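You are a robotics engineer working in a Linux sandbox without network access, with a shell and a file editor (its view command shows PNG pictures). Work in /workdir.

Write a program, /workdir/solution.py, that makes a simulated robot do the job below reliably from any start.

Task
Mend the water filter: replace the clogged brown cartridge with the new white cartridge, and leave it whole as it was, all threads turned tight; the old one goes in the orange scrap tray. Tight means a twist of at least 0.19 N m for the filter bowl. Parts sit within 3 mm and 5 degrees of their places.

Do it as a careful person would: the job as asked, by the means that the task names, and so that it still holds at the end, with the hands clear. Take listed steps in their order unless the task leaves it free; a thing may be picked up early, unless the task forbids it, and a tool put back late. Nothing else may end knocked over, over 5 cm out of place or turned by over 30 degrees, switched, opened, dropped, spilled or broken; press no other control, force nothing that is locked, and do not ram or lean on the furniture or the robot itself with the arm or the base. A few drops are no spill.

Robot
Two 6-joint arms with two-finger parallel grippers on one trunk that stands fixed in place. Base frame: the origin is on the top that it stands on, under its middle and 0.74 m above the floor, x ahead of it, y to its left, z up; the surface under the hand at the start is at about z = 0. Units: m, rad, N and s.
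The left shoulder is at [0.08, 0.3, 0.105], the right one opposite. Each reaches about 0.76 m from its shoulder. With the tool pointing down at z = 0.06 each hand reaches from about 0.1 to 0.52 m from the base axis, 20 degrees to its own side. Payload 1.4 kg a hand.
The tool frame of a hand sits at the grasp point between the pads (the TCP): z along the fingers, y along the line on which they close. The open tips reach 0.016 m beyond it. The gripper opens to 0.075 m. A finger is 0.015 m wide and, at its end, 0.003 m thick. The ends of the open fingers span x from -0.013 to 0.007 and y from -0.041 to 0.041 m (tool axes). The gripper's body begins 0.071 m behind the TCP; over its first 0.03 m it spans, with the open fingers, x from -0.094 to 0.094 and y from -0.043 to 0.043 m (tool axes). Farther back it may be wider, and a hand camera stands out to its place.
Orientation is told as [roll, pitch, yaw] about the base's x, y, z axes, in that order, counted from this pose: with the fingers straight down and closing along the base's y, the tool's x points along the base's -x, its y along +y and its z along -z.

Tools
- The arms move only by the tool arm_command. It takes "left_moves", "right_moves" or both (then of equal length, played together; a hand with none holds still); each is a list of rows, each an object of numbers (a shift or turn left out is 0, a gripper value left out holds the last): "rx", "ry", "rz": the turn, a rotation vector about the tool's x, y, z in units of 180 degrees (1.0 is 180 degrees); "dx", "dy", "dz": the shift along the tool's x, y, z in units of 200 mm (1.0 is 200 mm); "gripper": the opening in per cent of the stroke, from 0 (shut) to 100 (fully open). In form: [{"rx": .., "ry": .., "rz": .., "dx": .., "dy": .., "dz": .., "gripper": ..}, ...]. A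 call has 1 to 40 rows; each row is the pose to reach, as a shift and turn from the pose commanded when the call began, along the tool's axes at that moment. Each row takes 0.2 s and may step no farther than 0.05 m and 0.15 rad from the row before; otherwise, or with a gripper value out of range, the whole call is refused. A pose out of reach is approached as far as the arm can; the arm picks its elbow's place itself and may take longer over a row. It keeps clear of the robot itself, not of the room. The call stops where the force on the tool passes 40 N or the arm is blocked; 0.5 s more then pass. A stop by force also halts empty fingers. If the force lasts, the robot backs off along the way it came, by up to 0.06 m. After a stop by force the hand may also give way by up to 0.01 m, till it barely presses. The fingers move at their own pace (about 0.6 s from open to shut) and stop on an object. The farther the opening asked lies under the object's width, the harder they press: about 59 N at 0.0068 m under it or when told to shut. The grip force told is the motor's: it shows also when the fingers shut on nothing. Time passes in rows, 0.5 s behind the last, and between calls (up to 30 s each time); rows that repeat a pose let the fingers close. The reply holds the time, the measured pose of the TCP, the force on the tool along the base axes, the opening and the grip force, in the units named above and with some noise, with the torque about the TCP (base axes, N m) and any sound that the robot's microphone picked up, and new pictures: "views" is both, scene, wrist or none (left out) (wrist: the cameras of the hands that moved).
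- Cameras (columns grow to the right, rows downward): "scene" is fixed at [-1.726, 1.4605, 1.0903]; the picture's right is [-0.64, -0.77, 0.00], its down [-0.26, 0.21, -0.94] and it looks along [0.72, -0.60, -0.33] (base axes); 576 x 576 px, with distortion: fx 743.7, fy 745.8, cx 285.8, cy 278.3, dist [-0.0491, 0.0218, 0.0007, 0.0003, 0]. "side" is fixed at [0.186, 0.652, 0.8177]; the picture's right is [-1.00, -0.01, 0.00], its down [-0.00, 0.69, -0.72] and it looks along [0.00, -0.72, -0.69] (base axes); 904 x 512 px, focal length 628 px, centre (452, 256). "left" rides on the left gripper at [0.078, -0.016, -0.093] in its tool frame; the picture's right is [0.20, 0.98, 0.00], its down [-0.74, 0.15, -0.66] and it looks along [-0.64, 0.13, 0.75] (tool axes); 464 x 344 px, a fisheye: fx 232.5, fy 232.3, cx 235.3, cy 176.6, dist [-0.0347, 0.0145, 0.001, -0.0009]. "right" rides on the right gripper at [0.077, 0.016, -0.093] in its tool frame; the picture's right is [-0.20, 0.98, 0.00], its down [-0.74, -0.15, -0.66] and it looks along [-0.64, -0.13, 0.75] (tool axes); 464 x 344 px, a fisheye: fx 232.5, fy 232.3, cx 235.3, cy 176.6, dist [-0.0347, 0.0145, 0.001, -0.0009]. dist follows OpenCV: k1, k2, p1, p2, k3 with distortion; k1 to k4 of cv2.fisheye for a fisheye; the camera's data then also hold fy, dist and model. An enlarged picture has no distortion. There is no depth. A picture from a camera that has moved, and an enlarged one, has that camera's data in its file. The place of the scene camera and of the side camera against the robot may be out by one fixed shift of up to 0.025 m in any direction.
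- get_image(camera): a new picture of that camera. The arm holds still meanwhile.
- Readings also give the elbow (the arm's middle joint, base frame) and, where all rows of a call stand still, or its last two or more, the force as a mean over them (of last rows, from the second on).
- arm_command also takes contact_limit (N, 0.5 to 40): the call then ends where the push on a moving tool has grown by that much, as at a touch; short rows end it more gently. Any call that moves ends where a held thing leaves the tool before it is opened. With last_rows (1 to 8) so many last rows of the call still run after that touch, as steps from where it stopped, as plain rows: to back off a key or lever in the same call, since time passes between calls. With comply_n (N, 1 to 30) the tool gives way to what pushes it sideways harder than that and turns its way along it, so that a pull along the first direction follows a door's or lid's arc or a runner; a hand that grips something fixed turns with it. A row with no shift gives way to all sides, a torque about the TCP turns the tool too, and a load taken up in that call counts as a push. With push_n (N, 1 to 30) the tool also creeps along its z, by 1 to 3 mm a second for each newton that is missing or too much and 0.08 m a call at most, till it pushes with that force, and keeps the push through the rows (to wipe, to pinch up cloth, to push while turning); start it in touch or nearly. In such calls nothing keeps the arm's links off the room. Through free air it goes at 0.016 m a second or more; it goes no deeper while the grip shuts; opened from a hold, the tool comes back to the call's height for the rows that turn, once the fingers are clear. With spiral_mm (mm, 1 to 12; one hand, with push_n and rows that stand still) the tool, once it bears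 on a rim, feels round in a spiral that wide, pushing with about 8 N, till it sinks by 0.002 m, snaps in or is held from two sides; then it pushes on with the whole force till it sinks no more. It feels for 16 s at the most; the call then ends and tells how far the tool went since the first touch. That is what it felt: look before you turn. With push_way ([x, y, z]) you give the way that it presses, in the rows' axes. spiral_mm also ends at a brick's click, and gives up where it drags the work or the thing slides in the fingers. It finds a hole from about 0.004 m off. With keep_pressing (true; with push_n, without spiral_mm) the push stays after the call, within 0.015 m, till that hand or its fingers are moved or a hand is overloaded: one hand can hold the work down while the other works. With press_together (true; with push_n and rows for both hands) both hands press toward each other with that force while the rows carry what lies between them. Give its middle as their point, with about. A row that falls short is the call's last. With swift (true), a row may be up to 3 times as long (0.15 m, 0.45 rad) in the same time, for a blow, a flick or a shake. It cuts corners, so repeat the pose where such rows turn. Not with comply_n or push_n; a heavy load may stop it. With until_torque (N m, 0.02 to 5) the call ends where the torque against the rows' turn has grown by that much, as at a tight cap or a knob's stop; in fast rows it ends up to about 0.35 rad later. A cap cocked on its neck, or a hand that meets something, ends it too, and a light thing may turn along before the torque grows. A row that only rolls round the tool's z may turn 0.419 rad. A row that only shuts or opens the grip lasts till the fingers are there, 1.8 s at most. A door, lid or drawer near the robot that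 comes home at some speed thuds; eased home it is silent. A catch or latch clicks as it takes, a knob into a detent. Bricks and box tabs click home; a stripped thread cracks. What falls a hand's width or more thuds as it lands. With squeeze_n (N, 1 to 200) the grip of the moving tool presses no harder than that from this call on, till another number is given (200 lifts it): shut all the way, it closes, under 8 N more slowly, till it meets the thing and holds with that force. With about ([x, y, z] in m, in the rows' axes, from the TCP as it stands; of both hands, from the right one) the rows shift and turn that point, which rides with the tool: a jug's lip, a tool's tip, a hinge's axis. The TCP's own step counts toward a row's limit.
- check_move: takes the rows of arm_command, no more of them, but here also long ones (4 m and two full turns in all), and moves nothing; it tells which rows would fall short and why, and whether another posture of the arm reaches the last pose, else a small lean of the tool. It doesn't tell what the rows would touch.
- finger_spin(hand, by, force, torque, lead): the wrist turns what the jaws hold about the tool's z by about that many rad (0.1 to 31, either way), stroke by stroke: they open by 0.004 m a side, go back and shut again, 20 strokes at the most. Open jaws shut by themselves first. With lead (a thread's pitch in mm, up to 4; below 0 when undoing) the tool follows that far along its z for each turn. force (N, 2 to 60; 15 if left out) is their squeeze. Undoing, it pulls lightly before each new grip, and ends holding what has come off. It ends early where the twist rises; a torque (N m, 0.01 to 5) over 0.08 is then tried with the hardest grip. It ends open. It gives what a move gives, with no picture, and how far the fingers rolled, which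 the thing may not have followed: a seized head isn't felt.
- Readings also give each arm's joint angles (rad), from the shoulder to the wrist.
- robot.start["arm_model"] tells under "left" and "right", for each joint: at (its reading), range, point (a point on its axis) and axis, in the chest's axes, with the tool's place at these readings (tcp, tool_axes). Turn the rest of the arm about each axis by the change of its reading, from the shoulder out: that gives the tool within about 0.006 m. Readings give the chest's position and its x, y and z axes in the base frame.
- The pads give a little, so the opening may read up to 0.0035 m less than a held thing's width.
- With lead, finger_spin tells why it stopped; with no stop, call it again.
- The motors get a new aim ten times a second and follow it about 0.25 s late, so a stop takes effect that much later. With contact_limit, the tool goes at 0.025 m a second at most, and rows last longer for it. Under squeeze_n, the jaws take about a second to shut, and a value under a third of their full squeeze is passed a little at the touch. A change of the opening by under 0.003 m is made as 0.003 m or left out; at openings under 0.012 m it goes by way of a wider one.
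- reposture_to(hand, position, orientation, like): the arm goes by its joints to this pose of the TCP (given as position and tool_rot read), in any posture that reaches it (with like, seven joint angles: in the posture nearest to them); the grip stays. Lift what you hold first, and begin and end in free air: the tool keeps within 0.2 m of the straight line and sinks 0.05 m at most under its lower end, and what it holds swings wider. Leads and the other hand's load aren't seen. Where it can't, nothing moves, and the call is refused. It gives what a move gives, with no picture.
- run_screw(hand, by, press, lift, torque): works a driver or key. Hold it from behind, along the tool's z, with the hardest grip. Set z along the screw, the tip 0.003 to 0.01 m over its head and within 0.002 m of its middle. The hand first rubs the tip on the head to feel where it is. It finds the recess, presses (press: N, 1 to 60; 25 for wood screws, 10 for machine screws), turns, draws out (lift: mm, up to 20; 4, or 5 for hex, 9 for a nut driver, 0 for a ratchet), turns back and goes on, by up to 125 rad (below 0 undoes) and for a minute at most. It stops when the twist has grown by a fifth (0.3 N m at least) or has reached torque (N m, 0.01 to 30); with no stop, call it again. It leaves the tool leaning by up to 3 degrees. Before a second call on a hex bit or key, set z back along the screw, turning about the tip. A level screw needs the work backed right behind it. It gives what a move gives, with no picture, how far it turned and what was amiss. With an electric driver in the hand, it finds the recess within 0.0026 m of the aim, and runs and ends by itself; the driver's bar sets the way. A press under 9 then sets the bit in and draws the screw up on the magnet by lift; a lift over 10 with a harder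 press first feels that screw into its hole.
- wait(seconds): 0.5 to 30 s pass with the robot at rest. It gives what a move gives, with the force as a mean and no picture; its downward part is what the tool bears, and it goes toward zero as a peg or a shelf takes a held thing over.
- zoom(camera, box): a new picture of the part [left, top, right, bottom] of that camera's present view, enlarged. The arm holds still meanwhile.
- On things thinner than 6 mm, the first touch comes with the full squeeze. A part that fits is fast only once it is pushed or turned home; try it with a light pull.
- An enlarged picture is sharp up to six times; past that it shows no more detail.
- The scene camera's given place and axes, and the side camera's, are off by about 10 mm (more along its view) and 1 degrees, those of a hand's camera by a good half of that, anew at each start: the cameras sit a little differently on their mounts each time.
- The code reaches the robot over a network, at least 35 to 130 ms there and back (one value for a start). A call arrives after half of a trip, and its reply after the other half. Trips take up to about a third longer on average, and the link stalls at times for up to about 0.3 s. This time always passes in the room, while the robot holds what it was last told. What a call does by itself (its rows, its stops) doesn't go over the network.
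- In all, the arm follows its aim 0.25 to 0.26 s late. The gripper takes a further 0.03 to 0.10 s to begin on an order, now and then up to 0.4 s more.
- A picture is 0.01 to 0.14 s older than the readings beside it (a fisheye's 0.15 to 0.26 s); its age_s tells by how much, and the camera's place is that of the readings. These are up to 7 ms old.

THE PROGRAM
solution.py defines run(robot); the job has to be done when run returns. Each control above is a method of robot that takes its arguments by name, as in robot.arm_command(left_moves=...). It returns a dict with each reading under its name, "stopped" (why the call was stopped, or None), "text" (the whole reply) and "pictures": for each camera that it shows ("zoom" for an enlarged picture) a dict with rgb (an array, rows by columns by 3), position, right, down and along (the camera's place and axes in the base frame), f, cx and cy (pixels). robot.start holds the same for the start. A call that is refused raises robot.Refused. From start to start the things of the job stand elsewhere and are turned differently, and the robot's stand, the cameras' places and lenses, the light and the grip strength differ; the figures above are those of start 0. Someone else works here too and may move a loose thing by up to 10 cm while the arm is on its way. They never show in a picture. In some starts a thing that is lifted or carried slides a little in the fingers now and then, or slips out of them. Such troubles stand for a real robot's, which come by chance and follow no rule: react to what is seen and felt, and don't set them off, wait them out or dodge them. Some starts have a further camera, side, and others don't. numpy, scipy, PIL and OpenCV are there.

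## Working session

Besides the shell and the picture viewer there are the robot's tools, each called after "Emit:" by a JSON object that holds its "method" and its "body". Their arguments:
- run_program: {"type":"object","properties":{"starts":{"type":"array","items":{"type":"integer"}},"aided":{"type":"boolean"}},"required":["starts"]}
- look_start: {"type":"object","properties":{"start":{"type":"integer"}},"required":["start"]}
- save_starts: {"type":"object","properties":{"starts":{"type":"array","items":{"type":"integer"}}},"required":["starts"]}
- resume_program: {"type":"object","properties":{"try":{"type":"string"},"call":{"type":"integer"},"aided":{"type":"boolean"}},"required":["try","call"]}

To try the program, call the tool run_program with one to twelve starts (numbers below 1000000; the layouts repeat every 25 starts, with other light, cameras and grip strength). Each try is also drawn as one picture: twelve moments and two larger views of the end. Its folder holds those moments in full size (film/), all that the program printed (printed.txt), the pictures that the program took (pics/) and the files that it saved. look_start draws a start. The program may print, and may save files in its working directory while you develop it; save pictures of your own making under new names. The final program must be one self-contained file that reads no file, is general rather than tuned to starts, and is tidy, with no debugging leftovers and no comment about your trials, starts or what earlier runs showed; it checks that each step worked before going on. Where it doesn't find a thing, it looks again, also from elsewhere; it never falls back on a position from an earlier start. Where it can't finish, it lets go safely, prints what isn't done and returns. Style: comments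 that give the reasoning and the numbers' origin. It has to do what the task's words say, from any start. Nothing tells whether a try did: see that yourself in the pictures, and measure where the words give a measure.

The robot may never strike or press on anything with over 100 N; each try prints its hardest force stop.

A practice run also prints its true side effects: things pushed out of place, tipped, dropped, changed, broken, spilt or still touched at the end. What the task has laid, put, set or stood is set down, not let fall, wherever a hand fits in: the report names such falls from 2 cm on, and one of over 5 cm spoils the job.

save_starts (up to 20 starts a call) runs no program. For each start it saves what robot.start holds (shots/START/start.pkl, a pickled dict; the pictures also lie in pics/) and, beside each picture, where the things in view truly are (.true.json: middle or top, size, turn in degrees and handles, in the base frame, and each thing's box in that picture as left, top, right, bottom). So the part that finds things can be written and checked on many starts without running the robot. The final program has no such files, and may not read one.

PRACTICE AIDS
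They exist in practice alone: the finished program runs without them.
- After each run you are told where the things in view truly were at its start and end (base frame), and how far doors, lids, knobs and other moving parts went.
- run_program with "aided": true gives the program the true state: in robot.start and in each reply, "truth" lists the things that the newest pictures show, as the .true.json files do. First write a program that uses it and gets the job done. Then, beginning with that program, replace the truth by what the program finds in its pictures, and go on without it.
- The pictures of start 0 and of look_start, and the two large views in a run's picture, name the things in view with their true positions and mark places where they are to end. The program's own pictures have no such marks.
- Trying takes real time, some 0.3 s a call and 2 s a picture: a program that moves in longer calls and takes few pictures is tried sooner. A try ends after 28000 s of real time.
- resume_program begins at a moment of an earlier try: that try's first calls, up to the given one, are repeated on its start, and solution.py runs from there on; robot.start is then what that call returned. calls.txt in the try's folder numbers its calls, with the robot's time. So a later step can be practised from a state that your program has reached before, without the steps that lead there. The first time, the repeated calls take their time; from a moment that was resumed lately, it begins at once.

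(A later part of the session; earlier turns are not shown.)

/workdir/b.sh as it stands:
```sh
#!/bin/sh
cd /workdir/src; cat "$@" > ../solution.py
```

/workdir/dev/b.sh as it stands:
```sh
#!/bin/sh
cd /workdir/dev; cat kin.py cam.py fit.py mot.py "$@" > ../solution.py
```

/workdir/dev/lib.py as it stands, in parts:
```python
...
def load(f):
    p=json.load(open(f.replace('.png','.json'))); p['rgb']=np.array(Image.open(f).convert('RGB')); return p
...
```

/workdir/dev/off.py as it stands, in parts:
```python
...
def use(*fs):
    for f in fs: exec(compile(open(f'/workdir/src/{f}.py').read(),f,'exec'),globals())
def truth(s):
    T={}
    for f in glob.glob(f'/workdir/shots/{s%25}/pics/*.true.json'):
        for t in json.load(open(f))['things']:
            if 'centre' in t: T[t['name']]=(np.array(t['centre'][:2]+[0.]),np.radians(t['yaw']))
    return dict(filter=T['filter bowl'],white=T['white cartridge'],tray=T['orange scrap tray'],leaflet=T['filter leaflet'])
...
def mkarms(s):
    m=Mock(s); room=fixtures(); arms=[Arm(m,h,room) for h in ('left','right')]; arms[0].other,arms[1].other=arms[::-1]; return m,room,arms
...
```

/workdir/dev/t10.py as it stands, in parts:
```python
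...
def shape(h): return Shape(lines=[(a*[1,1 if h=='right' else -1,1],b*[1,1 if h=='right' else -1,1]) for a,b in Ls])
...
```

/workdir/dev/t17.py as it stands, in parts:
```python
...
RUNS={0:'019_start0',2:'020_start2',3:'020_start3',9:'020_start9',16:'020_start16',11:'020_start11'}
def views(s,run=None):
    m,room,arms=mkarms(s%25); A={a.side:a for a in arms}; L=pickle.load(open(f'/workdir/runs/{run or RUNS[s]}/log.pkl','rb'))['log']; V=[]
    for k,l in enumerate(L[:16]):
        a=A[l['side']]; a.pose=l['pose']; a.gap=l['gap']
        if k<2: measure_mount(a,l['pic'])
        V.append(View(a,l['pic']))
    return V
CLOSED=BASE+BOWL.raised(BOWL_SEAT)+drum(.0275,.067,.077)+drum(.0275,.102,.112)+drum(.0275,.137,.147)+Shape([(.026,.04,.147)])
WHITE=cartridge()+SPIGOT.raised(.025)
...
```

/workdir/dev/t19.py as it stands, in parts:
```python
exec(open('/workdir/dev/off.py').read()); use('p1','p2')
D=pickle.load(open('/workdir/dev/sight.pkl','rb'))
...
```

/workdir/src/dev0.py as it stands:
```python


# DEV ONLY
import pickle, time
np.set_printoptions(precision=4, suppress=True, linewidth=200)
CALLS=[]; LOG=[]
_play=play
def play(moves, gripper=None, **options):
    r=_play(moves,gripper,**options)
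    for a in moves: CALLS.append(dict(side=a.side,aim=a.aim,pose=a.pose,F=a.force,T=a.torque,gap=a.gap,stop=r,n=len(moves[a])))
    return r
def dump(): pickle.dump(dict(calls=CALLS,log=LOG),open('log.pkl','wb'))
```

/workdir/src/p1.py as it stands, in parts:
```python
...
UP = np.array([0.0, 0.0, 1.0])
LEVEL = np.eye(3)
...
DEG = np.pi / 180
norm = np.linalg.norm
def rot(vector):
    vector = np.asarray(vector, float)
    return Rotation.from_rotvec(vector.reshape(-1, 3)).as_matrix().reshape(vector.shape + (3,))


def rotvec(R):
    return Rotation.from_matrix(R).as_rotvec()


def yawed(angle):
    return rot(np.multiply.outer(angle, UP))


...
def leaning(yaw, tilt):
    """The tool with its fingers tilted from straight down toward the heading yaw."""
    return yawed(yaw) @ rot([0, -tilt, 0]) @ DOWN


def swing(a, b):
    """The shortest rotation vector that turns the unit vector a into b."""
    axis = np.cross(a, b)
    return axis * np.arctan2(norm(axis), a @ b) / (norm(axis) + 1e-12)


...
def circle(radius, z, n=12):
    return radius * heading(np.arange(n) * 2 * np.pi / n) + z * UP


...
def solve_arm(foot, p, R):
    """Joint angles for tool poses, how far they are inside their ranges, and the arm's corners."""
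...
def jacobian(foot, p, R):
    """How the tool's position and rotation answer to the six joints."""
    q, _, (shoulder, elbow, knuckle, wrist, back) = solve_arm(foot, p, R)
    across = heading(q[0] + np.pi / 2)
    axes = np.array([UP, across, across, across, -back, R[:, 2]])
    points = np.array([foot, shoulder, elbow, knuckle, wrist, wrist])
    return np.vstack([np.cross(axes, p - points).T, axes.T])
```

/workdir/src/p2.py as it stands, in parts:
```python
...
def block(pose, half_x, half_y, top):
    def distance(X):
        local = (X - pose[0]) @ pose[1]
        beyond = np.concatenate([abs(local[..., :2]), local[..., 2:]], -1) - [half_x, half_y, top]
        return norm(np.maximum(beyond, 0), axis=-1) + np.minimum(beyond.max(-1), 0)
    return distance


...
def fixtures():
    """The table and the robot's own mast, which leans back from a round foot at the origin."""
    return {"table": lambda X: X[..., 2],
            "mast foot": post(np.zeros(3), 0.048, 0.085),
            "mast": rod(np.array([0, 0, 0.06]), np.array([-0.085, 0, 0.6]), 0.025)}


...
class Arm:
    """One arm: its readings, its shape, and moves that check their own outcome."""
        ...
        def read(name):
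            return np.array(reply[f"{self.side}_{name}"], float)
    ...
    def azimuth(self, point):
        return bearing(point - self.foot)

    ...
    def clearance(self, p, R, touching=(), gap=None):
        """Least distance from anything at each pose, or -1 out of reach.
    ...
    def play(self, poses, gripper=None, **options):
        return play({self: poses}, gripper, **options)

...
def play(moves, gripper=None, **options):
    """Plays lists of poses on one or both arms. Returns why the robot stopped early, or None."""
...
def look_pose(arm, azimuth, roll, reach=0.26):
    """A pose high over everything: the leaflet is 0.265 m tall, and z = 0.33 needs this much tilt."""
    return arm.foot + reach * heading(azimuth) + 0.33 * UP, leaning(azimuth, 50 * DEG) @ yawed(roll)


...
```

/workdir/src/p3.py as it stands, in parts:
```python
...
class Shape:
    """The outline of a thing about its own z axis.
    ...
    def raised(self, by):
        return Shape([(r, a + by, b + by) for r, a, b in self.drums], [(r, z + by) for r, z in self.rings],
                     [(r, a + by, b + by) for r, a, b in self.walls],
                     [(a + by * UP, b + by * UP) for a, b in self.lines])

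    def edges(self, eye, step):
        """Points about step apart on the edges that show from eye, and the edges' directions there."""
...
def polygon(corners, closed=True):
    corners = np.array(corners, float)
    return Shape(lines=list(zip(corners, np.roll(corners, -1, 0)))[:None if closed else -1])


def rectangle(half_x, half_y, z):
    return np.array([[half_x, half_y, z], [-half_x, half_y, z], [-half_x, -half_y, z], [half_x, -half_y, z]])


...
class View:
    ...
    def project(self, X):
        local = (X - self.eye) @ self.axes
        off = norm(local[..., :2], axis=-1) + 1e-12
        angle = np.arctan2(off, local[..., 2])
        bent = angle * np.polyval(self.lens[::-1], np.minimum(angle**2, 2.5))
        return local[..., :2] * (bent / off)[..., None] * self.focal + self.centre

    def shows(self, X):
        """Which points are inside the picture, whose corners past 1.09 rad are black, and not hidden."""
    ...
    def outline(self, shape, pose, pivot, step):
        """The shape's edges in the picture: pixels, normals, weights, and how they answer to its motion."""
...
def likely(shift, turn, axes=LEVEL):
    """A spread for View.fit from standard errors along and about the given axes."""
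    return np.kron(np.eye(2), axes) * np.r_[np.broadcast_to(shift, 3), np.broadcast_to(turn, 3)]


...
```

```bash
cd /workdir && cat > src/p5.py <<'EOF'


# ------------------------------------------------------------------ search

CELL = 0.007
GRID = np.stack(np.meshgrid(np.arange(-0.35, 0.85, CELL), np.arange(-0.9, 0.9, CELL), [0.0], indexing="ij"), -1)[:, :, 0]


def ramp(x, no, yes):
    return np.clip(2 * (x - no) / (yes - no) - 1, -1, 1)


def tints(view):
    """Brightness, blueness and redness. Shade and grain move bare wood along the first two only."""
    red, green, blue = np.log(cv2.GaussianBlur(view.rgb, (0, 0), 1).astype(np.float32) + 10).transpose(2, 0, 1)
    return green, blue - red, red + blue / 2 - 1.5 * green


def learn_table(arm, views):
    """Each camera has its own cast, so colours count from that of the table between the arms' feet."""
    patch = GRID[(abs(GRID[..., 0] - 0.13) < 0.1) & (abs(GRID[..., 1]) < 0.25)]
    samples = []
    for view in views:
        column, row = np.rint(view.project(patch[view.shows(patch)])).astype(int).T
        samples.append(np.stack(tints(view), -1)[row, column])
    arm.table_tint = np.median(np.vstack(samples), 0)


def colours(view):
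    """How well each pixel fits each colour, from -1 to 1. The limits lie midway between measured values."""
    light, blueness, redness = tints(view)
    blueness, redness = blueness - view.arm.table_tint[1], redness - view.arm.table_tint[2]
    neutral = np.minimum(ramp(blueness, 0.15, 0.35), ramp(blueness, 0.85, 0.65))
    pale = np.minimum(neutral, ramp(light, 4.5, 5.0))
    ink = cv2.blur(cv2.morphologyEx(light, cv2.MORPH_BLACKHAT, np.ones((13, 13))).clip(0, 0.5), (17, 17))
    return {"wood": np.minimum.reduce([ramp(blueness, 0.35, 0.15), ramp(redness, 0.14, 0.06), ramp(light, 3.8, 4.3)]),
            "grey": neutral, "white": pale, "blue": ramp(blueness, 0.5, 0.9), "green": ramp(redness, -0.15, -0.35),
            "orange": ramp(redness, 0.04, 0.14),
            "print": np.minimum(ramp(ink, 0.02, 0.07), cv2.blur(cv2.dilate(pale, np.ones((9, 9))), (9, 9)))}


def scan(view, pattern, turns):
    """How well a pattern of (colour, points, weight) fits the view at each turn and each cell of the table."""
    fits, layers = colours(view), {}
    score = np.zeros((len(turns),) + GRID.shape[:2], np.float32)
    for colour, points, weight in pattern:
        for z in np.unique(points[:, 2]):
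            if z not in layers:
                layers[z] = view.project(GRID + z * UP).astype(np.float32), view.shows(GRID.reshape(-1, 3) + z * UP)
            layer = cv2.remap(fits[colour], layers[z][0], None, cv2.INTER_LINEAR) * layers[z][1].reshape(GRID.shape[:2])
            for k, turn in enumerate(turns):
                for shift in np.rint(points[points[:, 2] == z] @ yawed(turn).T / CELL).astype(int):
                    score[k] += np.roll(layer, -shift[:2], (0, 1)) * (weight / len(points))
    return score


def peaks(score, turns, count):
    score = score.copy()
    for _ in range(count):
        k, i, j = np.unravel_index(score.argmax(), score.shape)
        yield float(score[k, i, j]), (GRID[i, j], yawed(turns[k]))
        score[:, max(i - 4, 0):i + 5, max(j - 4, 0):j + 5] = -1


def levelled(view, pose, pivot):
    """Where a thing stands, given that it is upright: its seeming lean is the camera's own."""
    level = rot(swing(pose[1][:, 2], UP))
    return (view.eye + level @ (pose[0] - view.eye)) * [1, 1, 0], level @ pose[1]
EOF
cat > dev/t21.py <<'EOF'
__name__='x'; exec(open('/workdir/dev/t17.py').read()); use('p5')
def line(a,b,n): return np.linspace(a,b,n)
def ringrect(a,b,z,n=4):
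    c=rectangle(a,b,z); return np.vstack([line(p,q,n+1)[:-1] for p,q in zip(c,np.roll(c,-1,0))])
PAT=dict(
 filter=([('blue',circle(.024,.16),.4),('blue',circle(.032,.03),.2),('wood',ringrect(.07,.04,.006),-.2),('wood',ringrect(.1,.068,0),.2)],np.arange(0,180,15)*DEG,CLOSED,.1),
 white=([('white',circle(.017,.025),.6),('wood',circle(.043,.012,16),.4)],[0.],WHITE,.02),
 tray=([('orange',np.vstack([ringrect(.056,.046,.028),circle(.025,.028,6)]),.6),('orange',ringrect(.076,.066,.028),-.4)],np.arange(0,180,10)*DEG,TRAY,.028))
face=np.vstack([line(*(LEAFLET[:2]*(1-t)+LEAFLET[:1:-1]*t)*[.9,1,1],9) for t in (.1,.35,.6,.85)]); face[:,2]=face[:,2].round(4)
LP=[('print',face,.6),('wood',np.vstack([line([-.2,-.115,0],[.2,-.115,0],9),[[s*.235,y,0] for s in(1,-1) for y in(-.1,-.07)]]),.4)]
import sys
for s in RUNS:
    T=truth(s); V=views(s); t0=time.time()
    for a in {v.arm for v in V}: learn_table(a,[v for v in V if v.arm is a])
    for name,(pat,turns,sh,piv) in PAT.items():
        out=[]
        for k,v in enumerate(V):
            for sc,P in peaks(scan(v,pat,turns),turns,2):
                if sc<.35: continue
                ray=P[0]+piv*UP-v.eye; S=np.hstack([likely(.005,[.04,.04,.08]),np.r_[ray*.03*norm(ray)/abs(ray[2]),0,0,0][:,None]])
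                Q,q=v.fit(sh,P,S,piv*UP); W=levelled(v,Q,piv*UP)
                out.append('%d:%.2f/%.2f/%.0f'%(k,sc,q,norm(W[0]-T[name][0])*1e3))
        print(s,name,' '.join(out))
    turns=np.arange(0,360,10)*DEG
    sc=sum(scan(v,LP,turns) for v in V)
    print(s,'leaf',[('%.2f'%c,((P[0]-T['leaflet'][0])[:2]*1e3).round().tolist(),round(rotvec(P[1]@yawed(-T['leaflet'][1]))[2]/DEG)) for c,P in peaks(sc,turns,3)],'t %.1f'%(time.time()-t0))
EOF
python dev/t21.py
```

```text
0 filter 2:0.51/0.59/15 7:0.78/0.51/9 7:0.37/0.26/36 9:0.41/0.52/28
0 white 0:0.50/0.37/1080 0:0.45/0.30/1108 1:0.73/0.79/14 1:0.67/0.19/335 2:0.79/0.31/196 2:0.77/0.84/22 3:0.87/0.70/37 3:0.70/0.25/226 4:0.63/0.33/182 4:0.51/0.33/281 5:0.96/0.74/22 5:0.71/0.20/207 6:0.57/0.28/1163 6:0.47/0.19/1170 7:0.87/0.77/26 7:0.68/0.35/247 8:0.45/0.01/1247 8:0.45/0.24/1158 9:0.50/0.34/1274 9:0.49/0.39/1048 10:0.46/0.36/1202 10:0.45/0.41/1160 11:0.61/0.17/217 11:0.58/0.37/167 12:0.71/0.25/218 12:0.65/0.33/280 13:0.71/0.23/236 13:0.62/0.27/334 14:0.50/0.35/1200 14:0.48/0.33/1180 15:0.61/0.11/311 15:0.53/0.16/438
0 tray 1:0.49/0.42/35 2:0.71/0.62/76 2:0.50/0.53/31 3:0.85/0.91/15 3:0.51/0.42/69 5:0.42/0.79/32 7:0.59/0.25/47 7:0.43/0.49/28 13:0.66/0.97/35 13:0.38/0.17/32
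0 leaf [('2.60', [-19.0, -21.0], 1), ('2.44', [-33.0, 35.0], -9), ('2.18', [-33.0, 70.0], -9)] t 7.3
2 filter 2:0.53/0.53/26 2:0.40/0.43/92 4:0.37/0.56/23 5:0.49/0.42/3 11:0.66/0.51/3 12:0.55/0.59/17 15:0.40/0.48/13
2 white 1:0.57/0.23/583 2:0.89/0.85/22 2:0.76/0.20/385 3:0.60/0.26/331 3:0.57/0.17/514 4:0.70/0.72/46 4:0.57/0.27/628 5:1.00/0.74/5 5:0.69/0.30/304 6:0.66/0.73/43 6:0.44/0.66/61 7:0.90/0.74/20 7:0.72/0.24/299 8:0.42/0.20/1018 8:0.40/0.28/553 9:0.78/0.67/15 9:0.60/0.18/1129 10:0.48/0.16/931 10:0.44/0.31/600 11:0.61/0.22/325 11:0.56/0.20/206 12:0.90/0.78/14 12:0.51/0.17/292 13:0.84/0.79/16 13:0.60/0.39/846 14:0.40/0.22/538 14:0.37/0.13/477 15:0.55/0.31/457 15:0.55/0.14/258
2 tray 2:0.74/0.92/32 2:0.57/0.57/53 7:0.91/0.89/25 7:0.54/0.40/33 9:0.82/0.89/11 9:0.55/0.59/15 11:0.47/0.88/6 12:0.85/0.84/17 12:0.58/0.54/24
2 leaf [('1.48', [-566.0, -71.0], 116), ('1.41', [-573.0, -106.0], 116), ('1.40', [36.0, -22.0], -4)] t 7.6
3 filter 9:0.48/0.48/8 12:0.72/0.44/12
3 white 0:0.69/0.20/407 0:0.66/0.21/639 1:0.51/0.12/827 1:0.47/0.26/937 2:0.97/0.85/11 2:0.54/0.20/988 3:0.60/0.16/500 3:0.52/0.30/583 4:0.81/0.78/24 4:0.59/0.20/821 5:0.63/0.21/588 5:0.50/0.06/1126 6:0.70/0.25/505 6:0.62/0.36/585 7:0.75/0.46/351 7:0.48/0.26/815 8:0.62/0.34/692 8:0.62/0.24/509 9:0.74/0.31/379 9:0.64/0.27/360 10:0.64/0.30/406 10:0.62/0.27/571 11:0.71/0.66/30 11:0.62/0.34/414 12:0.63/0.34/388 12:0.52/0.19/818 13:0.45/0.22/873 13:0.43/0.03/1261 14:0.51/0.10/582 14:0.49/0.24/858 15:0.44/0.19/744 15:0.42/0.27/788
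3 tray 2:0.80/0.93/11 2:0.68/0.86/27 7:0.97/0.97/13 7:0.52/0.47/42 9:0.92/0.82/17 9:0.53/0.43/36 11:0.96/0.89/8 11:0.52/0.50/26 12:0.75/0.59/36 12:0.60/0.44/63
3 leaf [('2.52', [-32.0, -38.0], 0), ('2.49', [-18.0, -87.0], 0), ('2.44', [-46.0, -3.0], 0)] t 7.2
9 filter 9:0.57/0.53/9 12:0.73/0.48/7
9 white 0:0.69/0.14/645 0:0.66/0.25/295 1:0.41/0.18/1071 1:0.40/0.35/961 2:1.00/0.83/7 2:0.59/0.44/91 3:0.54/0.23/663 3:0.44/0.22/959 4:0.61/0.31/303 4:0.61/0.32/783 5:0.43/0.41/963 5:0.40/0.03/1065 6:0.66/0.24/500 6:0.64/0.21/394 7:0.73/0.35/319 7:0.58/0.15/871 8:0.65/0.23/582 8:0.63/0.22/406 9:0.81/0.69/35 9:0.78/0.24/329 10:0.66/0.32/310 10:0.59/0.20/526 11:0.66/0.22/991 11:0.57/0.29/336 12:0.60/0.31/356 12:0.48/0.24/428 13:0.49/0.24/992 13:0.41/0.19/1022 14:0.64/0.28/631 14:0.60/0.24/1022 15:0.40/0.29/990 15:0.38/0.23/1099
9 tray 2:0.76/0.89/15 2:0.59/0.70/44 7:0.94/0.96/9 7:0.54/0.38/59 9:0.76/0.74/56 9:0.74/0.63/57 12:0.89/0.97/19 12:0.56/0.41/61
9 leaf [('3.05', [5.0, -19.0], -1), ('2.86', [-2.0, 23.0], -1), ('2.66', [5.0, -68.0], -1)] t 7.2
16 filter 2:0.54/0.61/29 7:0.86/0.65/18 9:0.42/0.34/53 12:0.59/0.51/15
16 white 0:0.71/0.27/375 0:0.54/0.19/853 1:0.68/0.22/662 1:0.65/0.23/306 2:0.61/0.38/745 2:0.55/0.26/320 3:0.59/0.19/279 3:0.54/0.21/242 4:0.67/0.36/448 4:0.59/0.18/437 5:0.66/0.37/302 5:0.58/0.14/518 6:0.50/0.27/1065 6:0.43/0.02/1288 7:0.81/0.71/34 7:0.65/0.30/338 8:0.47/0.17/584 8:0.46/0.20/1089 9:0.61/0.18/709 9:0.56/0.28/886 10:0.46/0.27/910 10:0.41/0.22/898 11:0.70/0.26/332 11:0.62/0.24/636 12:0.66/0.28/375 12:0.61/0.27/480 13:0.69/0.36/287 13:0.57/0.36/329 14:0.55/0.40/754 14:0.55/0.39/508 15:0.62/0.26/696 15:0.55/0.29/525
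16 tray 1:0.36/0.92/16 2:0.69/0.72/4 2:0.49/0.47/85 5:0.66/0.88/27 5:0.48/0.38/29 7:0.69/0.91/30 7:0.49/0.48/19 9:0.61/0.65/1093 9:0.54/0.68/887 11:0.53/0.83/38 11:0.37/0.35/39
16 leaf [('3.67', [-32.0, -1.0], 2), ('3.46', [-46.0, -43.0], 2), ('3.41', [-32.0, 34.0], 2)] t 7.6
11 filter 2:0.57/0.55/14 9:0.58/0.52/24 12:0.91/0.66/7
11 white 0:0.72/0.20/350 0:0.67/0.06/812 1:0.72/0.22/476 1:0.59/0.16/827 2:0.91/0.81/27 2:0.71/0.19/482 3:0.61/0.23/500 3:0.58/0.32/679 4:0.68/0.25/356 4:0.66/0.35/720 5:0.82/0.36/469 5:0.53/0.21/830 6:0.67/0.31/343 6:0.53/0.27/825 7:0.65/0.36/452 7:0.62/0.27/405 8:0.55/0.15/319 8:0.49/0.15/256 9:0.70/0.31/753 9:0.65/0.21/371 10:0.69/0.24/351 10:0.61/0.29/348 11:0.75/0.33/467 11:0.73/0.76/5 12:0.65/0.29/450 12:0.60/0.23/882 13:0.46/0.21/377 13:0.46/0.23/981 14:0.67/0.14/986 14:0.63/0.31/884 15:0.55/0.17/799 15:0.52/0.19/604
11 tray 2:0.88/0.87/34 2:0.47/0.20/54 7:0.99/0.97/1 7:0.49/0.46/48 9:0.90/0.95/1 9:0.49/0.28/10 11:0.81/0.94/18 11:0.56/0.74/31 12:0.91/0.81/40 12:0.47/0.44/26
11 leaf [('3.87', [-21.0, 9.0], -1), ('3.70', [-14.0, -33.0], -1), ('3.22', [-42.0, 58.0], -1)] t 7.8
```

```bash
cd /workdir && python - <<'EOF'
s=open('dev/t21.py').read()
a=s.index("import sys")
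s=s[:a]+'''
PAT['leaflet']=(LP,np.arange(0,360,8)*DEG,polygon(LEAFLET[[3,0,1,2]],False),.1)
PAT['filter']=PAT['filter'][:2]+(BASE+BOWL.raised(BOWL_SEAT)+Shape([(.0275,.04,.147)]),.1)
def far(v,c,slack):
    ray=c-v.eye; drop=np.cross(LEVEL,ray)[:,2]
    return np.hstack([np.vstack([np.outer(ray/ray[2],drop),LEVEL])*.04,np.r_[ray/ray[2]*.007,0,0,0][:,None],likely([slack,slack,.002],[.005,.005,.06])])
import sys
for s in RUNS:
    T=truth(s); V=views(s); t0=time.time()
    for a in {v.arm for v in V}: learn_table(a,[v for v in V if v.arm is a])
    for name,(pat,turns,sh,piv) in PAT.items():
        out=[]
        for k,v in enumerate(V):
            for sc,P in peaks(scan(v,pat,turns),turns,2):
                if sc<.35: continue
                st=.003 if name!='leaflet' else .008
                Q,q=v.fit(sh,P,far(v,P[0]+piv*UP,.006 if name!='leaflet' else .02),piv*UP,st); W=levelled(v,Q,piv*UP)
                vis=len(v.outline(sh,Q,piv*UP,st)[0])/len(sh.edges((v.eye-Q[0])@Q[1],st)[0])
                if q>.5: out.append('%d:%.2f/%.2f/%.1f/%.0f'%(k,sc,q,vis,norm(W[0]-T[name][0])*1e3))
        print(s,name[:3],' '.join(out))
'''
open('dev/t21.py','w').write(s)
EOF
python dev/t21.py | sed 's/0\././g'
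```

```text
0 fil 2:.51/.56/.9/18 7:.78/.59/1.0/9 9:.41/.52/.6/28
0 whi 1:.73/.80/.6/14 2:.77/.78/1.0/22 3:.87/.71/.8/37 5:.96/.74/1.0/19 7:.87/.74/.9/26
0 tra 2:.71/.63/1.0/89 2:.50/.55/1.0/47 3:.85/.87/1.0/28 5:.42/.81/.4/35 13:.66/.95/.6/31
0 lea 1:.42/.95/.7/19 1:.41/.79/.6/66 2:.84/.80/1.0/12 2:.79/.70/1.0/11 4:.60/.65/.6/281 4:.58/.70/.6/103 5:.43/.89/.7/32 5:.39/.98/.7/31 7:.46/.55/.8/221 9:.42/.61/.9/958 9:.39/.57/.9/1048 11:.38/.98/.5/21 12:.62/.68/.9/38 12:.62/.68/.9/38 13:.50/.90/.8/32 13:.45/.73/.8/6
2 fil 2:.53/.59/1.0/14 4:.37/.56/.9/3 5:.49/.50/1.0/7 11:.66/.59/1.0/12 12:.55/.62/.7/15 15:.40/.53/.1/8
2 whi 2:.89/.85/1.0/14 4:.70/.74/.7/35 5:1.00/.75/1.0/7 6:.66/.76/.6/47 7:.90/.77/.9/22 9:.78/.67/.6/16 12:.90/.80/1.0/9 13:.84/.81/.8/17
2 tra 2:.74/.91/.9/31 2:.57/.55/1.0/60 7:.91/.90/1.0/27 7:.54/.64/1.0/49 9:.82/.89/1.0/13 9:.55/.78/1.0/36 11:.47/.88/.5/7 12:.85/.83/1.0/7
2 lea 2:.71/.55/.9/181 2:.71/.56/1.0/220 3:.42/.69/.6/18 5:.58/.78/.8/10 5:.54/.75/.8/11 9:.37/.61/1.0/1160 11:.35/.57/.3/322 13:.43/.63/.6/38 13:.42/.58/1.0/397 15:.60/.73/1.0/335 15:.57/.71/1.0/373
3 fil 12:.72/.52/1.0/12
3 whi 2:.97/.85/1.0/10 4:.81/.80/.7/24 11:.71/.65/1.0/29
3 tra 2:.80/.90/.9/13 2:.68/.87/.9/28 7:.97/.97/1.0/23 9:.92/.75/1.0/14 11:.96/.88/1.0/11 12:.75/.55/1.0/49 12:.60/.56/.8/93
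3 lea 0:.43/.99/.7/13 0:.41/.99/.7/14 9:.88/.93/1.0/30 9:.87/.94/1.0/27 10:.47/.95/.6/27 13:.37/.56/.6/512
9 fil 9:.57/.58/1.0/13 12:.73/.59/1.0/13
9 whi 2:1.00/.84/1.0/6 9:.81/.69/.6/25
9 tra 2:.76/.88/.9/18 2:.59/.73/1.0/47 7:.94/.96/1.0/14 9:.76/.73/1.0/58 9:.74/.63/1.0/80 12:.89/.97/1.0/20
9 lea 0:.45/.94/.9/15 0:.42/.59/.7/54 2:.42/.60/.9/1002 6:.59/.96/.7/20 6:.57/.66/.7/49 7:.61/.58/.8/52 7:.57/.57/.8/38 9:.92/.81/1.0/24 9:.91/.70/1.0/78 10:.43/.84/.7/33 11:.62/.69/.7/204 11:.59/.73/.7/166 12:.42/.78/.3/57 14:.43/.84/1.0/422 14:.42/.82/1.0/472
16 fil 2:.54/.61/.9/38 7:.86/.70/1.0/16 12:.59/.58/.9/25
16 whi 7:.81/.70/.7/37
16 tra 1:.36/.92/.3/18 2:.69/.73/1.0/23 5:.66/.88/.6/39 7:.69/.72/.8/50 9:.54/.56/1.0/904 11:.53/.80/.5/37
16 lea 1:.49/.83/.6/66 1:.44/.91/.5/18 2:.65/.57/.8/74 2:.62/.95/.6/22 4:.56/.88/.8/190 4:.56/.87/.9/233 5:.41/.99/.6/50 5:.41/.59/.6/36 7:.45/.90/.4/42 9:.48/.52/1.0/853 11:.47/.66/.6/65 11:.45/.72/.5/137 12:.63/.99/.6/23 12:.57/.99/.6/36 13:.55/.82/.6/37
11 fil 2:.57/.58/.9/21 9:.58/.57/.9/12 12:.91/.68/1.0/7
11 whi 2:.91/.80/1.0/28 11:.73/.74/.9/8
11 tra 2:.88/.85/1.0/33 7:.99/.97/1.0/16 9:.90/.96/1.0/12 11:.81/.90/1.0/22 11:.56/.68/1.0/28 12:.91/.65/.9/23
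11 lea 0:.42/.94/.5/3 0:.41/.62/.5/110 2:.49/.61/.9/765 2:.49/.57/1.0/743 4:.51/.92/.7/29 4:.50/.57/.8/78 6:.37/.62/.4/65 7:.60/.89/1.0/37 7:.60/.75/1.0/19 9:.64/.53/1.0/894 9:.63/.63/1.0/574 11:.56/.75/.8/392 11:.55/.75/.9/434 12:.64/.91/.7/28 12:.58/.93/.7/29 13:.42/.58/.6/315 13:.40/.52/.5/243
```

```bash
cd /workdir && python - <<'EOF'
s=open('dev/t21.py').read()
a=s.index("import sys\nfor s in RUNS")
s=s[:a]+'''
D={}
for s in RUNS:
    T=truth(s); V=views(s); D[s]=[]
    for a in {v.arm for v in V}: learn_table(a,[v for v in V if v.arm is a])
    for name,(pat,turns,sh,piv) in PAT.items():
        for k,v in enumerate(V):
            for sc,P in peaks(scan(v,pat,turns),turns,2):
                if sc<.35: continue
                st=.003 if name!='leaflet' else .008
                Q,q=v.fit(sh,P,far(v,P[0]+piv*UP,.006 if name!='leaflet' else .02),piv*UP,st); W=levelled(v,Q,piv*UP)
                o=v.outline(sh,Q,piv*UP,st); vis=len(o[0])/len(sh.edges((v.eye-Q[0])@Q[1],st)[0])
                if q>.5: D[s].append(dict(name=name,k=k,sc=sc,q=q,vis=vis,Q=Q,W=W,piv=piv,H=(o[3].T*o[2])@o[3]*q/4,side=v.arm.side,foot=v.arm.foot,tool=v.tool,eye=v.eye))
pickle.dump(D,open('/workdir/dev/sight2.pkl','wb'))
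'''
open('dev/t22.py','w').write(s)
EOF
python dev/t22.py; cat > dev/t23.py <<'EOF'
exec(open('/workdir/dev/off.py').read()); use('p1','p2')
D=pickle.load(open('/workdir/dev/sight2.pkl','rb'))
THR=dict(filter=.48,white=.62,tray=.75,leaflet=.75); names=list(THR); EA=[];EB=[]
for s in D:
    T=truth(s); E=[]; est={}
    for n in names:
        c={}
        for e in D[s]:
            if e['name']==n and e['q']>THR[n] and e['q']>c.get(e['k'],dict(q=0))['q']: c[e['k']]=e
        c=list(c.values()); P=np.array([e['W'][0] for e in c]); w=np.array([e['sc']*e['q']**2*e['vis'] for e in c])
        near=norm(P[:,None]-P,axis=2)<.08; m=near[(near@w).argmax()]; est[n]=(w*m)@P/(w@m); E+=[e for e,x in zip(c,m) if x]
    # bundle: things xy(8), joints(12), per view 6
    ks=sorted({e['k'] for e in E}); n=20+6*len(ks); N=np.diag(1/np.r_[[1.]*8,[.015,.015,.025,.035,.025,.035]*2,([.003]*3+[.014]*3)*len(ks)]**2); b=np.zeros(n)
    for e in E:
        c=e['Q'][0]+e['Q'][1][:,2]*e['piv']; d=np.r_[c-est[e['name']]-e['piv']*UP,swing(UP,e['Q'][1][:,2])]
        def lever(p): return np.block([[LEVEL,np.cross(LEVEL,c-p).T],[0*LEVEL,LEVEL]])
        A=np.zeros((6,n)); i=names.index(e['name']); A[:2,2*i:2*i+2]=np.eye(2)
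        j=8+6*(e['side']=='right'); A[:,j:j+6]=lever(e['tool'][0])@jacobian(e['foot'],*e['tool']); j=20+6*ks.index(e['k']); A[:,j:j+6]=lever(e['eye'])
        W=np.linalg.inv(np.linalg.inv(e['H']+np.diag([1e2]*3+[10]*3))+np.diag([.002**2]*3+[.015**2]*2+[1]))
        N+=A.T@W@A; b+=A.T@W@d
    x=np.linalg.solve(N,b)
    ea=[norm(est[n]-T[n][0])*1e3 for n in names]; eb=[norm((est[n]-T[n][0])[:2]+x[2*i:2*i+2])*1e3 for i,n in enumerate(names)]; EA.append(ea);EB.append(eb)
    print(s,len(E),np.round(ea),np.round(eb))
print(np.mean(EA,0),np.mean(EB,0))
EOF
python dev/t23.py
```

```text
0 16 [10. 12. 29.  5.] [2. 6. 8. 9.]
2 20 [ 7.  2. 12. 10.] [12. 11. 15.  9.]
3 10 [12. 14.  7. 17.] [11. 13. 15. 12.]
9 12 [13.  3.  6. 17.] [ 9.  6. 11.  9.]
16 13 [14. 37. 34. 11.] [20. 24. 16. 19.]
11 13 [10. 14.  9. 27.] [16. 17. 16. 24.]
[10.7228 13.6031 16.077  14.4089] [11.8103 12.9206 13.464  13.767 ]
```

```bash
cd /workdir && cat > src/e3.py <<'EOF'
def run(robot):
    room=fixtures(); arms=[Arm(robot,s,room) for s in ('left','right')]; arms[0].other,arms[1].other=arms[::-1]
    a=arms[0]; rng=np.random.default_rng(1)
    for c,tilt in (((0.27,0.2,0.09),0),((0.25,0.05,0.12),35)):
        c=np.array(c); R0=leaning(a.azimuth(c),tilt*DEG); a.play(a.line((c,R0)))
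        d=np.zeros(6)
        for k in range(45):
            d=0.8*d+rng.normal(size=6)*np.r_[[.004]*3,[.015]*3]*rng.choice([.3,1,2])
            a.play(a.line((c+d[:3],rot(d[3:])@R0),.01)); CALLS[-1]['tag']='free'
            if k%5==0: a.play([a.aim]*3); CALLS[-1]['tag']='rest'
    c=np.array((0.27,0.2,0.04)); R0=leaning(a.azimuth(c),0); a.play(a.line((c,R0)),0.)
    for z in list(np.arange(.035,-.03,-.005))+list(np.arange(-.02,.04,.01)):
        if a.force[2]>30 and z<a.aim[0][2]: continue
        a.play([(c*[1,1,0]+z*UP,R0)]); CALLS[-1]['tag']='press'; print(round(z,3),a.pose[0],(rotvec(a.pose[1]@R0.T)/DEG).round(1),a.force,a.torque)
    a.play(a.line((c+.06*UP,R0))); dump()
EOF
./b.sh p1.py p2.py dev0.py e3.py
```

```text
(no output)
```

Emit:
{"method": "run_program", "body": {"starts": [0]}}

```text
start 0: the program ran to its end; ended at 116 s after 124 calls; force stops 0; side effects: none; picture: runs/021_start0/film.png
truly, at the start (base frame, m): white cartridge middle [0.204, -0.325, 0.016], turned 175.0 degrees; mesh screen middle [0.165, -0.17, 0.076], turned -90.0 degrees; resin cartridge middle [0.165, -0.17, 0.093], turned -90.0 degrees; mesh screen middle [0.165, -0.17, 0.111], turned -90.0 degrees; carbon cartridge middle [0.165, -0.17, 0.128], turned -90.0 degrees; top strainer middle [0.165, -0.17, 0.146], turned -90.0 degrees; filter bowl middle [0.165, -0.17, 0.107], turned -90.0 degrees; clogged brown cartridge middle [0.165, -0.17, 0.058], turned -90.0 degrees; orange scrap tray top [0.141, -0.47, 0.004], turned -70.0 degrees; filter leaflet middle [0.425, -0.291, 0.133], turned -81.0 degrees; orange scrap tray middle [0.141, -0.47, 0.014], turned -70.0 degrees
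truly, at the end (base frame, m): white cartridge middle [0.204, -0.325, 0.016], turned 175.0 degrees; mesh screen middle [0.165, -0.17, 0.076], turned -90.0 degrees; resin cartridge middle [0.165, -0.17, 0.093], turned -90.0 degrees; mesh screen middle [0.165, -0.17, 0.111], turned -90.0 degrees; carbon cartridge middle [0.165, -0.17, 0.128], turned -90.0 degrees; top strainer middle [0.165, -0.17, 0.146], turned -90.0 degrees; filter bowl middle [0.165, -0.17, 0.107], turned -90.0 degrees; clogged brown cartridge middle [0.165, -0.17, 0.058], turned -90.0 degrees; orange scrap tray top [0.141, -0.47, 0.004], turned -70.0 degrees; filter leaflet middle [0.425, -0.291, 0.133], turned -81.0 degrees; orange scrap tray middle [0.141, -0.47, 0.014], turned -70.0 degrees
0.035 [0.2688 0.1997 0.0363] [-0.3  0.3 -0.4] [0.1 0.1 1.7] [0.   0.04 0.  ]
0.03 [0.2677 0.1999 0.0319] [-0.2  0.4 -0.4] [ 0.4 -0.4  2.1] [ 0.    0.07 -0.01]
0.025 [0.2683 0.1997 0.0269] [-0.2  0.4 -0.4] [0.1 0.  1.6] [-0.01  0.02  0.  ]
0.02 [0.2679 0.2    0.0218] [-0.2  0.4 -0.4] [-0.3 -0.1  1.6] [-0.02  0.04  0.  ]
0.015 [0.2684 0.1996 0.0169] [-0.2  0.4 -0.4] [0.5 0.1 0.9] [-0.02  0.08 -0.03]
0.01 [0.2686 0.1995 0.0156] [-0.3  0.3 -0.4] [ 2.2 -1.6 19.1] [-0.02 -0.13 -0.06]
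0.005 [0.2669 0.201  0.0133] [-0.1  0.8 -0.3] [ 1.5 -2.7 28.2] [-0.09 -0.19 -0.08]
0.0 [0.2657 0.2012 0.0112] [ 0.   1.  -0.3] [ 4.3 -2.3 37.7] [-0.06 -0.25 -0.03]
0.0 [0.2656 0.2012 0.0111] [ 0.   1.  -0.3] [ 3.9 -4.1 36.9] [-0.07 -0.25 -0.06]
0.01 [0.2686 0.1997 0.0152] [-0.4  0.2 -0.2] [-0.6  0.2 17.4] [-0.1  -0.16 -0.03]
0.02 [0.2699 0.199  0.0182] [-0.5 -0.1 -0.3] [ 0.8  0.3 -1.2] [-0.04 -0.02 -0.03]
0.03 [0.271  0.1988 0.028 ] [-0.5 -0.2 -0.2] [-0.3  0.7 -2.4] [-0.06  0.01 -0.04]
```

```bash
cd /workdir && cat > dev/t24.py <<'EOF'
exec(open('/workdir/dev/off.py').read()); use('p1','p2')
m,room,arms=mkarms(0); a=arms[0]
C=pickle.load(open('/workdir/runs/021_start0/log.pkl','rb'))['calls']
qa=np.array([solve_arm(a.foot,*c['aim'])[0] for c in C]); qp=np.array([solve_arm(a.foot,*c['pose'])[0] for c in C]); tag=np.array([c.get('tag','') for c in C])
e=(qa-qp)[1:]/DEG; want=(qa[1:]-qp[:-1])/DEG; mv=(qp[1:]-qp[:-1])/DEG; tag=tag[1:]
W=np.zeros((600,1200,3),np.uint8)+255
for j in range(6):
    ox,oy=200+400*(j%3),150+300*(j//3); cv2.line(W,(ox-190,oy),(ox+190,oy),(0,0,0)); cv2.line(W,(ox,oy-140),(ox,oy+140),(0,0,0))
    for t in(-2,-1,1,2): cv2.line(W,(ox+t*60,oy-4),(ox+t*60,oy+4),(0,0,0)); cv2.line(W,(ox-4,oy-t*60),(ox+4,oy-t*60),(0,0,0))
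    for k in np.where((tag=='free')|(tag=='rest'))[0]:
        cv2.circle(W,(int(ox+np.clip(want[k,j]*60,-190,190)),int(oy-np.clip(e[k,j]*120,-140,140))),2,(255,0,0) if k<55 else (0,0,255),-1)
Image.fromarray(W).save('/workdir/pics/m.png')
print('rest moves',abs(mv[tag=='rest']).max(0))
for c,x in zip(C[1:],e):
    if c.get('tag')=='press' and c['F'][2]>10: print(x.round(2),(jacobian(a.foot,*c['pose']).T@np.r_[c['F'],c['T']]).round(2))
EOF
python dev/t24.py
```

```text
rest moves [0.1219 0.16   0.2201 0.3453 0.4165 0.7469]
[ 0.04  0.69  0.62 -1.42  0.4  -0.34] [-0.17 -4.41 -4.54  0.08 -0.06  0.03]
[-0.11  0.9   0.95 -2.54  0.4  -0.37] [-0.49 -6.34 -6.13  0.51 -0.32 -0.01]
[-0.04  1.27  1.23 -3.42  0.4  -0.3 ] [-0.08 -8.56 -8.63  0.38 -0.02  0.01]
[-0.03  1.28  1.2  -3.4   0.4  -0.29] [-0.52 -8.43 -8.64  0.24 -0.33 -0.04]
[-0.03  0.77  0.44 -1.22  0.4  -0.23] [-0.05 -3.81 -3.14  0.73 -0.05  0.02]
```

View /workdir/pics/m.png

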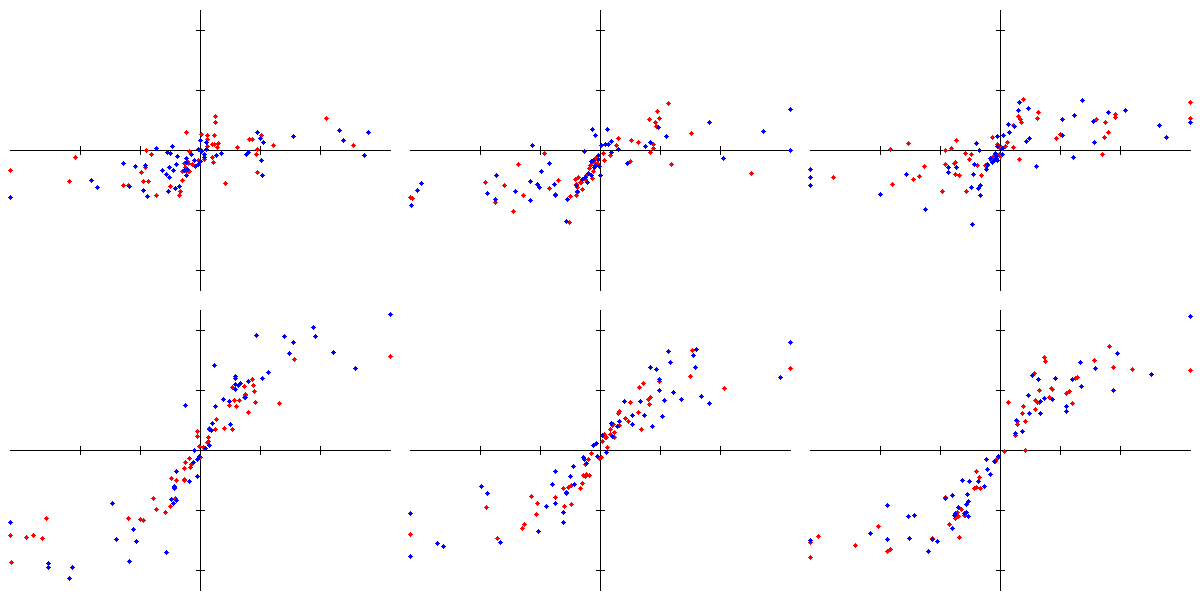

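```bash
cd /workdir && cat >> dev/t24.py <<'EOF'
i=np.where(tag=='rest')[0]
print('before',abs(e[i-1]).mean(0).round(2),'after',abs(e[i]).mean(0).round(2))
print(np.c_[e[i-1][:8,3:],e[i][:8,3:]].round(2))
pe=np.array([norm(c['aim'][0]-c['pose'][0]) for c in C[1:]])*1e3; print(pe[i-1].round(1),pe[i].round(1))
l,r=arms
for x in (.12,.17,.22,.27):
  for z in (.2,.25,.3,.35):
    out=[]
    for roll in (0,90):
      c=np.array([x,0,z]); A=(c+[0,.015,0],leaning(-np.pi/2,np.pi/2)@yawed(roll*DEG)); B=(c-[0,.015,0],leaning(np.pi/2,np.pi/2)@yawed(roll*DEG))
      l.pose,r.pose=look_pose(l,1.,0),look_pose(r,-1.,0)
      out+=[round(float(l.clearance(*A)),3),round(float(r.clearance(*B)),3),(solve_arm(l.foot,*A)[0]/DEG).round()]
    print(x,z,*out)
EOF
python dev/t24.py | tail -28
```

```text
[-0.03  1.28  1.2  -3.4   0.4  -0.29] [-0.52 -8.43 -8.64  0.24 -0.33 -0.04]
[-0.03  0.77  0.44 -1.22  0.4  -0.23] [-0.05 -3.81 -3.14  0.73 -0.05  0.02]
before [0.16 0.23 0.14 0.44 0.31 0.54] after [0.14 0.23 0.14 0.36 0.23 0.39]
[[-0.4   0.1  -0.32 -0.4   0.1  -0.32]
 [-0.58  0.13  0.75 -0.52  0.02  0.77]
 [ 0.17 -0.73 -0.57  0.17 -0.39 -0.55]
 [-0.25  0.31 -0.84 -0.24  0.31 -0.62]
 [-0.24 -0.28  0.59 -0.11 -0.22  0.34]
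 [ 0.49  0.21 -0.07  0.37  0.21 -0.1 ]
 [-0.14  0.17 -0.39 -0.12  0.17 -0.32]
 [ 0.41  0.07  0.39  0.18  0.13  0.37]]
[1.8 3.9 3.  0.9 1.  2.3 0.9 1.4 2.7 2.2 2.2 2.4 2.9 1.4 3.4 0.9 2.3 2.7] [1.8 3.4 2.5 1.1 1.  1.9 0.9 1.3 1.4 1.9 1.2 2.  2.3 1.2 2.8 0.4 2.1 2.1]
0.12 0.2 0.066 0.066 [-63. -54. 161. -18. -27.   0.] 0.063 0.085 [-82. -58. 172. -24.  -8.  90.]
0.12 0.25 0.073 0.073 [-63. -53. 150.  -7. -27.   0.] 0.068 0.089 [-82. -59. 161. -11.  -8.  90.]
0.12 0.3 0.08 0.08 [-63. -50. 138.   3. -27.   0.] 0.073 0.093 [-82. -57. 149.  -2.  -8.  90.]
0.12 0.35 0.087 0.087 [-63. -46. 125.  11. -27.   0.] 0.079 0.098 [-82. -53. 137.   6.  -8.  90.]
0.17 0.2 0.098 0.098 [-47. -43. 159. -26. -43.   0.] 0.089 0.115 [-61. -49. 171. -32. -29.  90.]
0.17 0.25 0.108 0.108 [-47. -44. 148. -14. -43.   0.] 0.102 0.115 [-61. -53. 160. -17. -29.  90.]
0.17 0.3 0.109 0.109 [-47. -43. 136.  -3. -43.   0.] 0.102 0.113 [-61. -52. 148.  -6. -29.  90.]
0.17 0.35 0.11 0.11 [-47. -40. 124.   6. -43.   0.] 0.104 0.113 [-61. -49. 136.   3. -29.  90.]
0.22 0.2 0.098 0.098 [-36. -30. 154. -35. -54.   0.] 0.114 0.122 [-45. -34. 167. -43. -45.  90.]
0.22 0.25 0.114 0.114 [-36. -33. 144. -21. -54.   0.] 0.109 0.12 [-45. -42. 157. -26. -45.  90.]
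0.22 0.3 0.114 0.114 [-36. -34. 133.  -9. -54.   0.] 0.108 0.118 [-45. -43. 146. -13. -45.  90.]
0.22 0.35 0.115 0.115 [-36. -32. 121.   1. -54.   0.] 0.109 0.118 [-45. -42. 135.  -3. -45.  90.]
0.27 0.2 0.098 0.098 [-29. -17. 148. -40. -61.   0.] 0.12 0.123 [-35. -20. 161. -51. -55.  90.]
0.27 0.25 0.119 0.119 [-29. -22. 139. -27. -61.   0.] 0.116 0.122 [-35. -29. 153. -34. -55.  90.]
0.27 0.3 0.118 0.118 [-29. -24. 128. -14. -61.   0.] 0.115 0.121 [-35. -32. 142. -20. -55.  90.]
0.27 0.35 0.119 0.119 [-29. -23. 116.  -3. -61.   0.] 0.115 0.121 [-35. -32. 131.  -9. -55.  90.]
```

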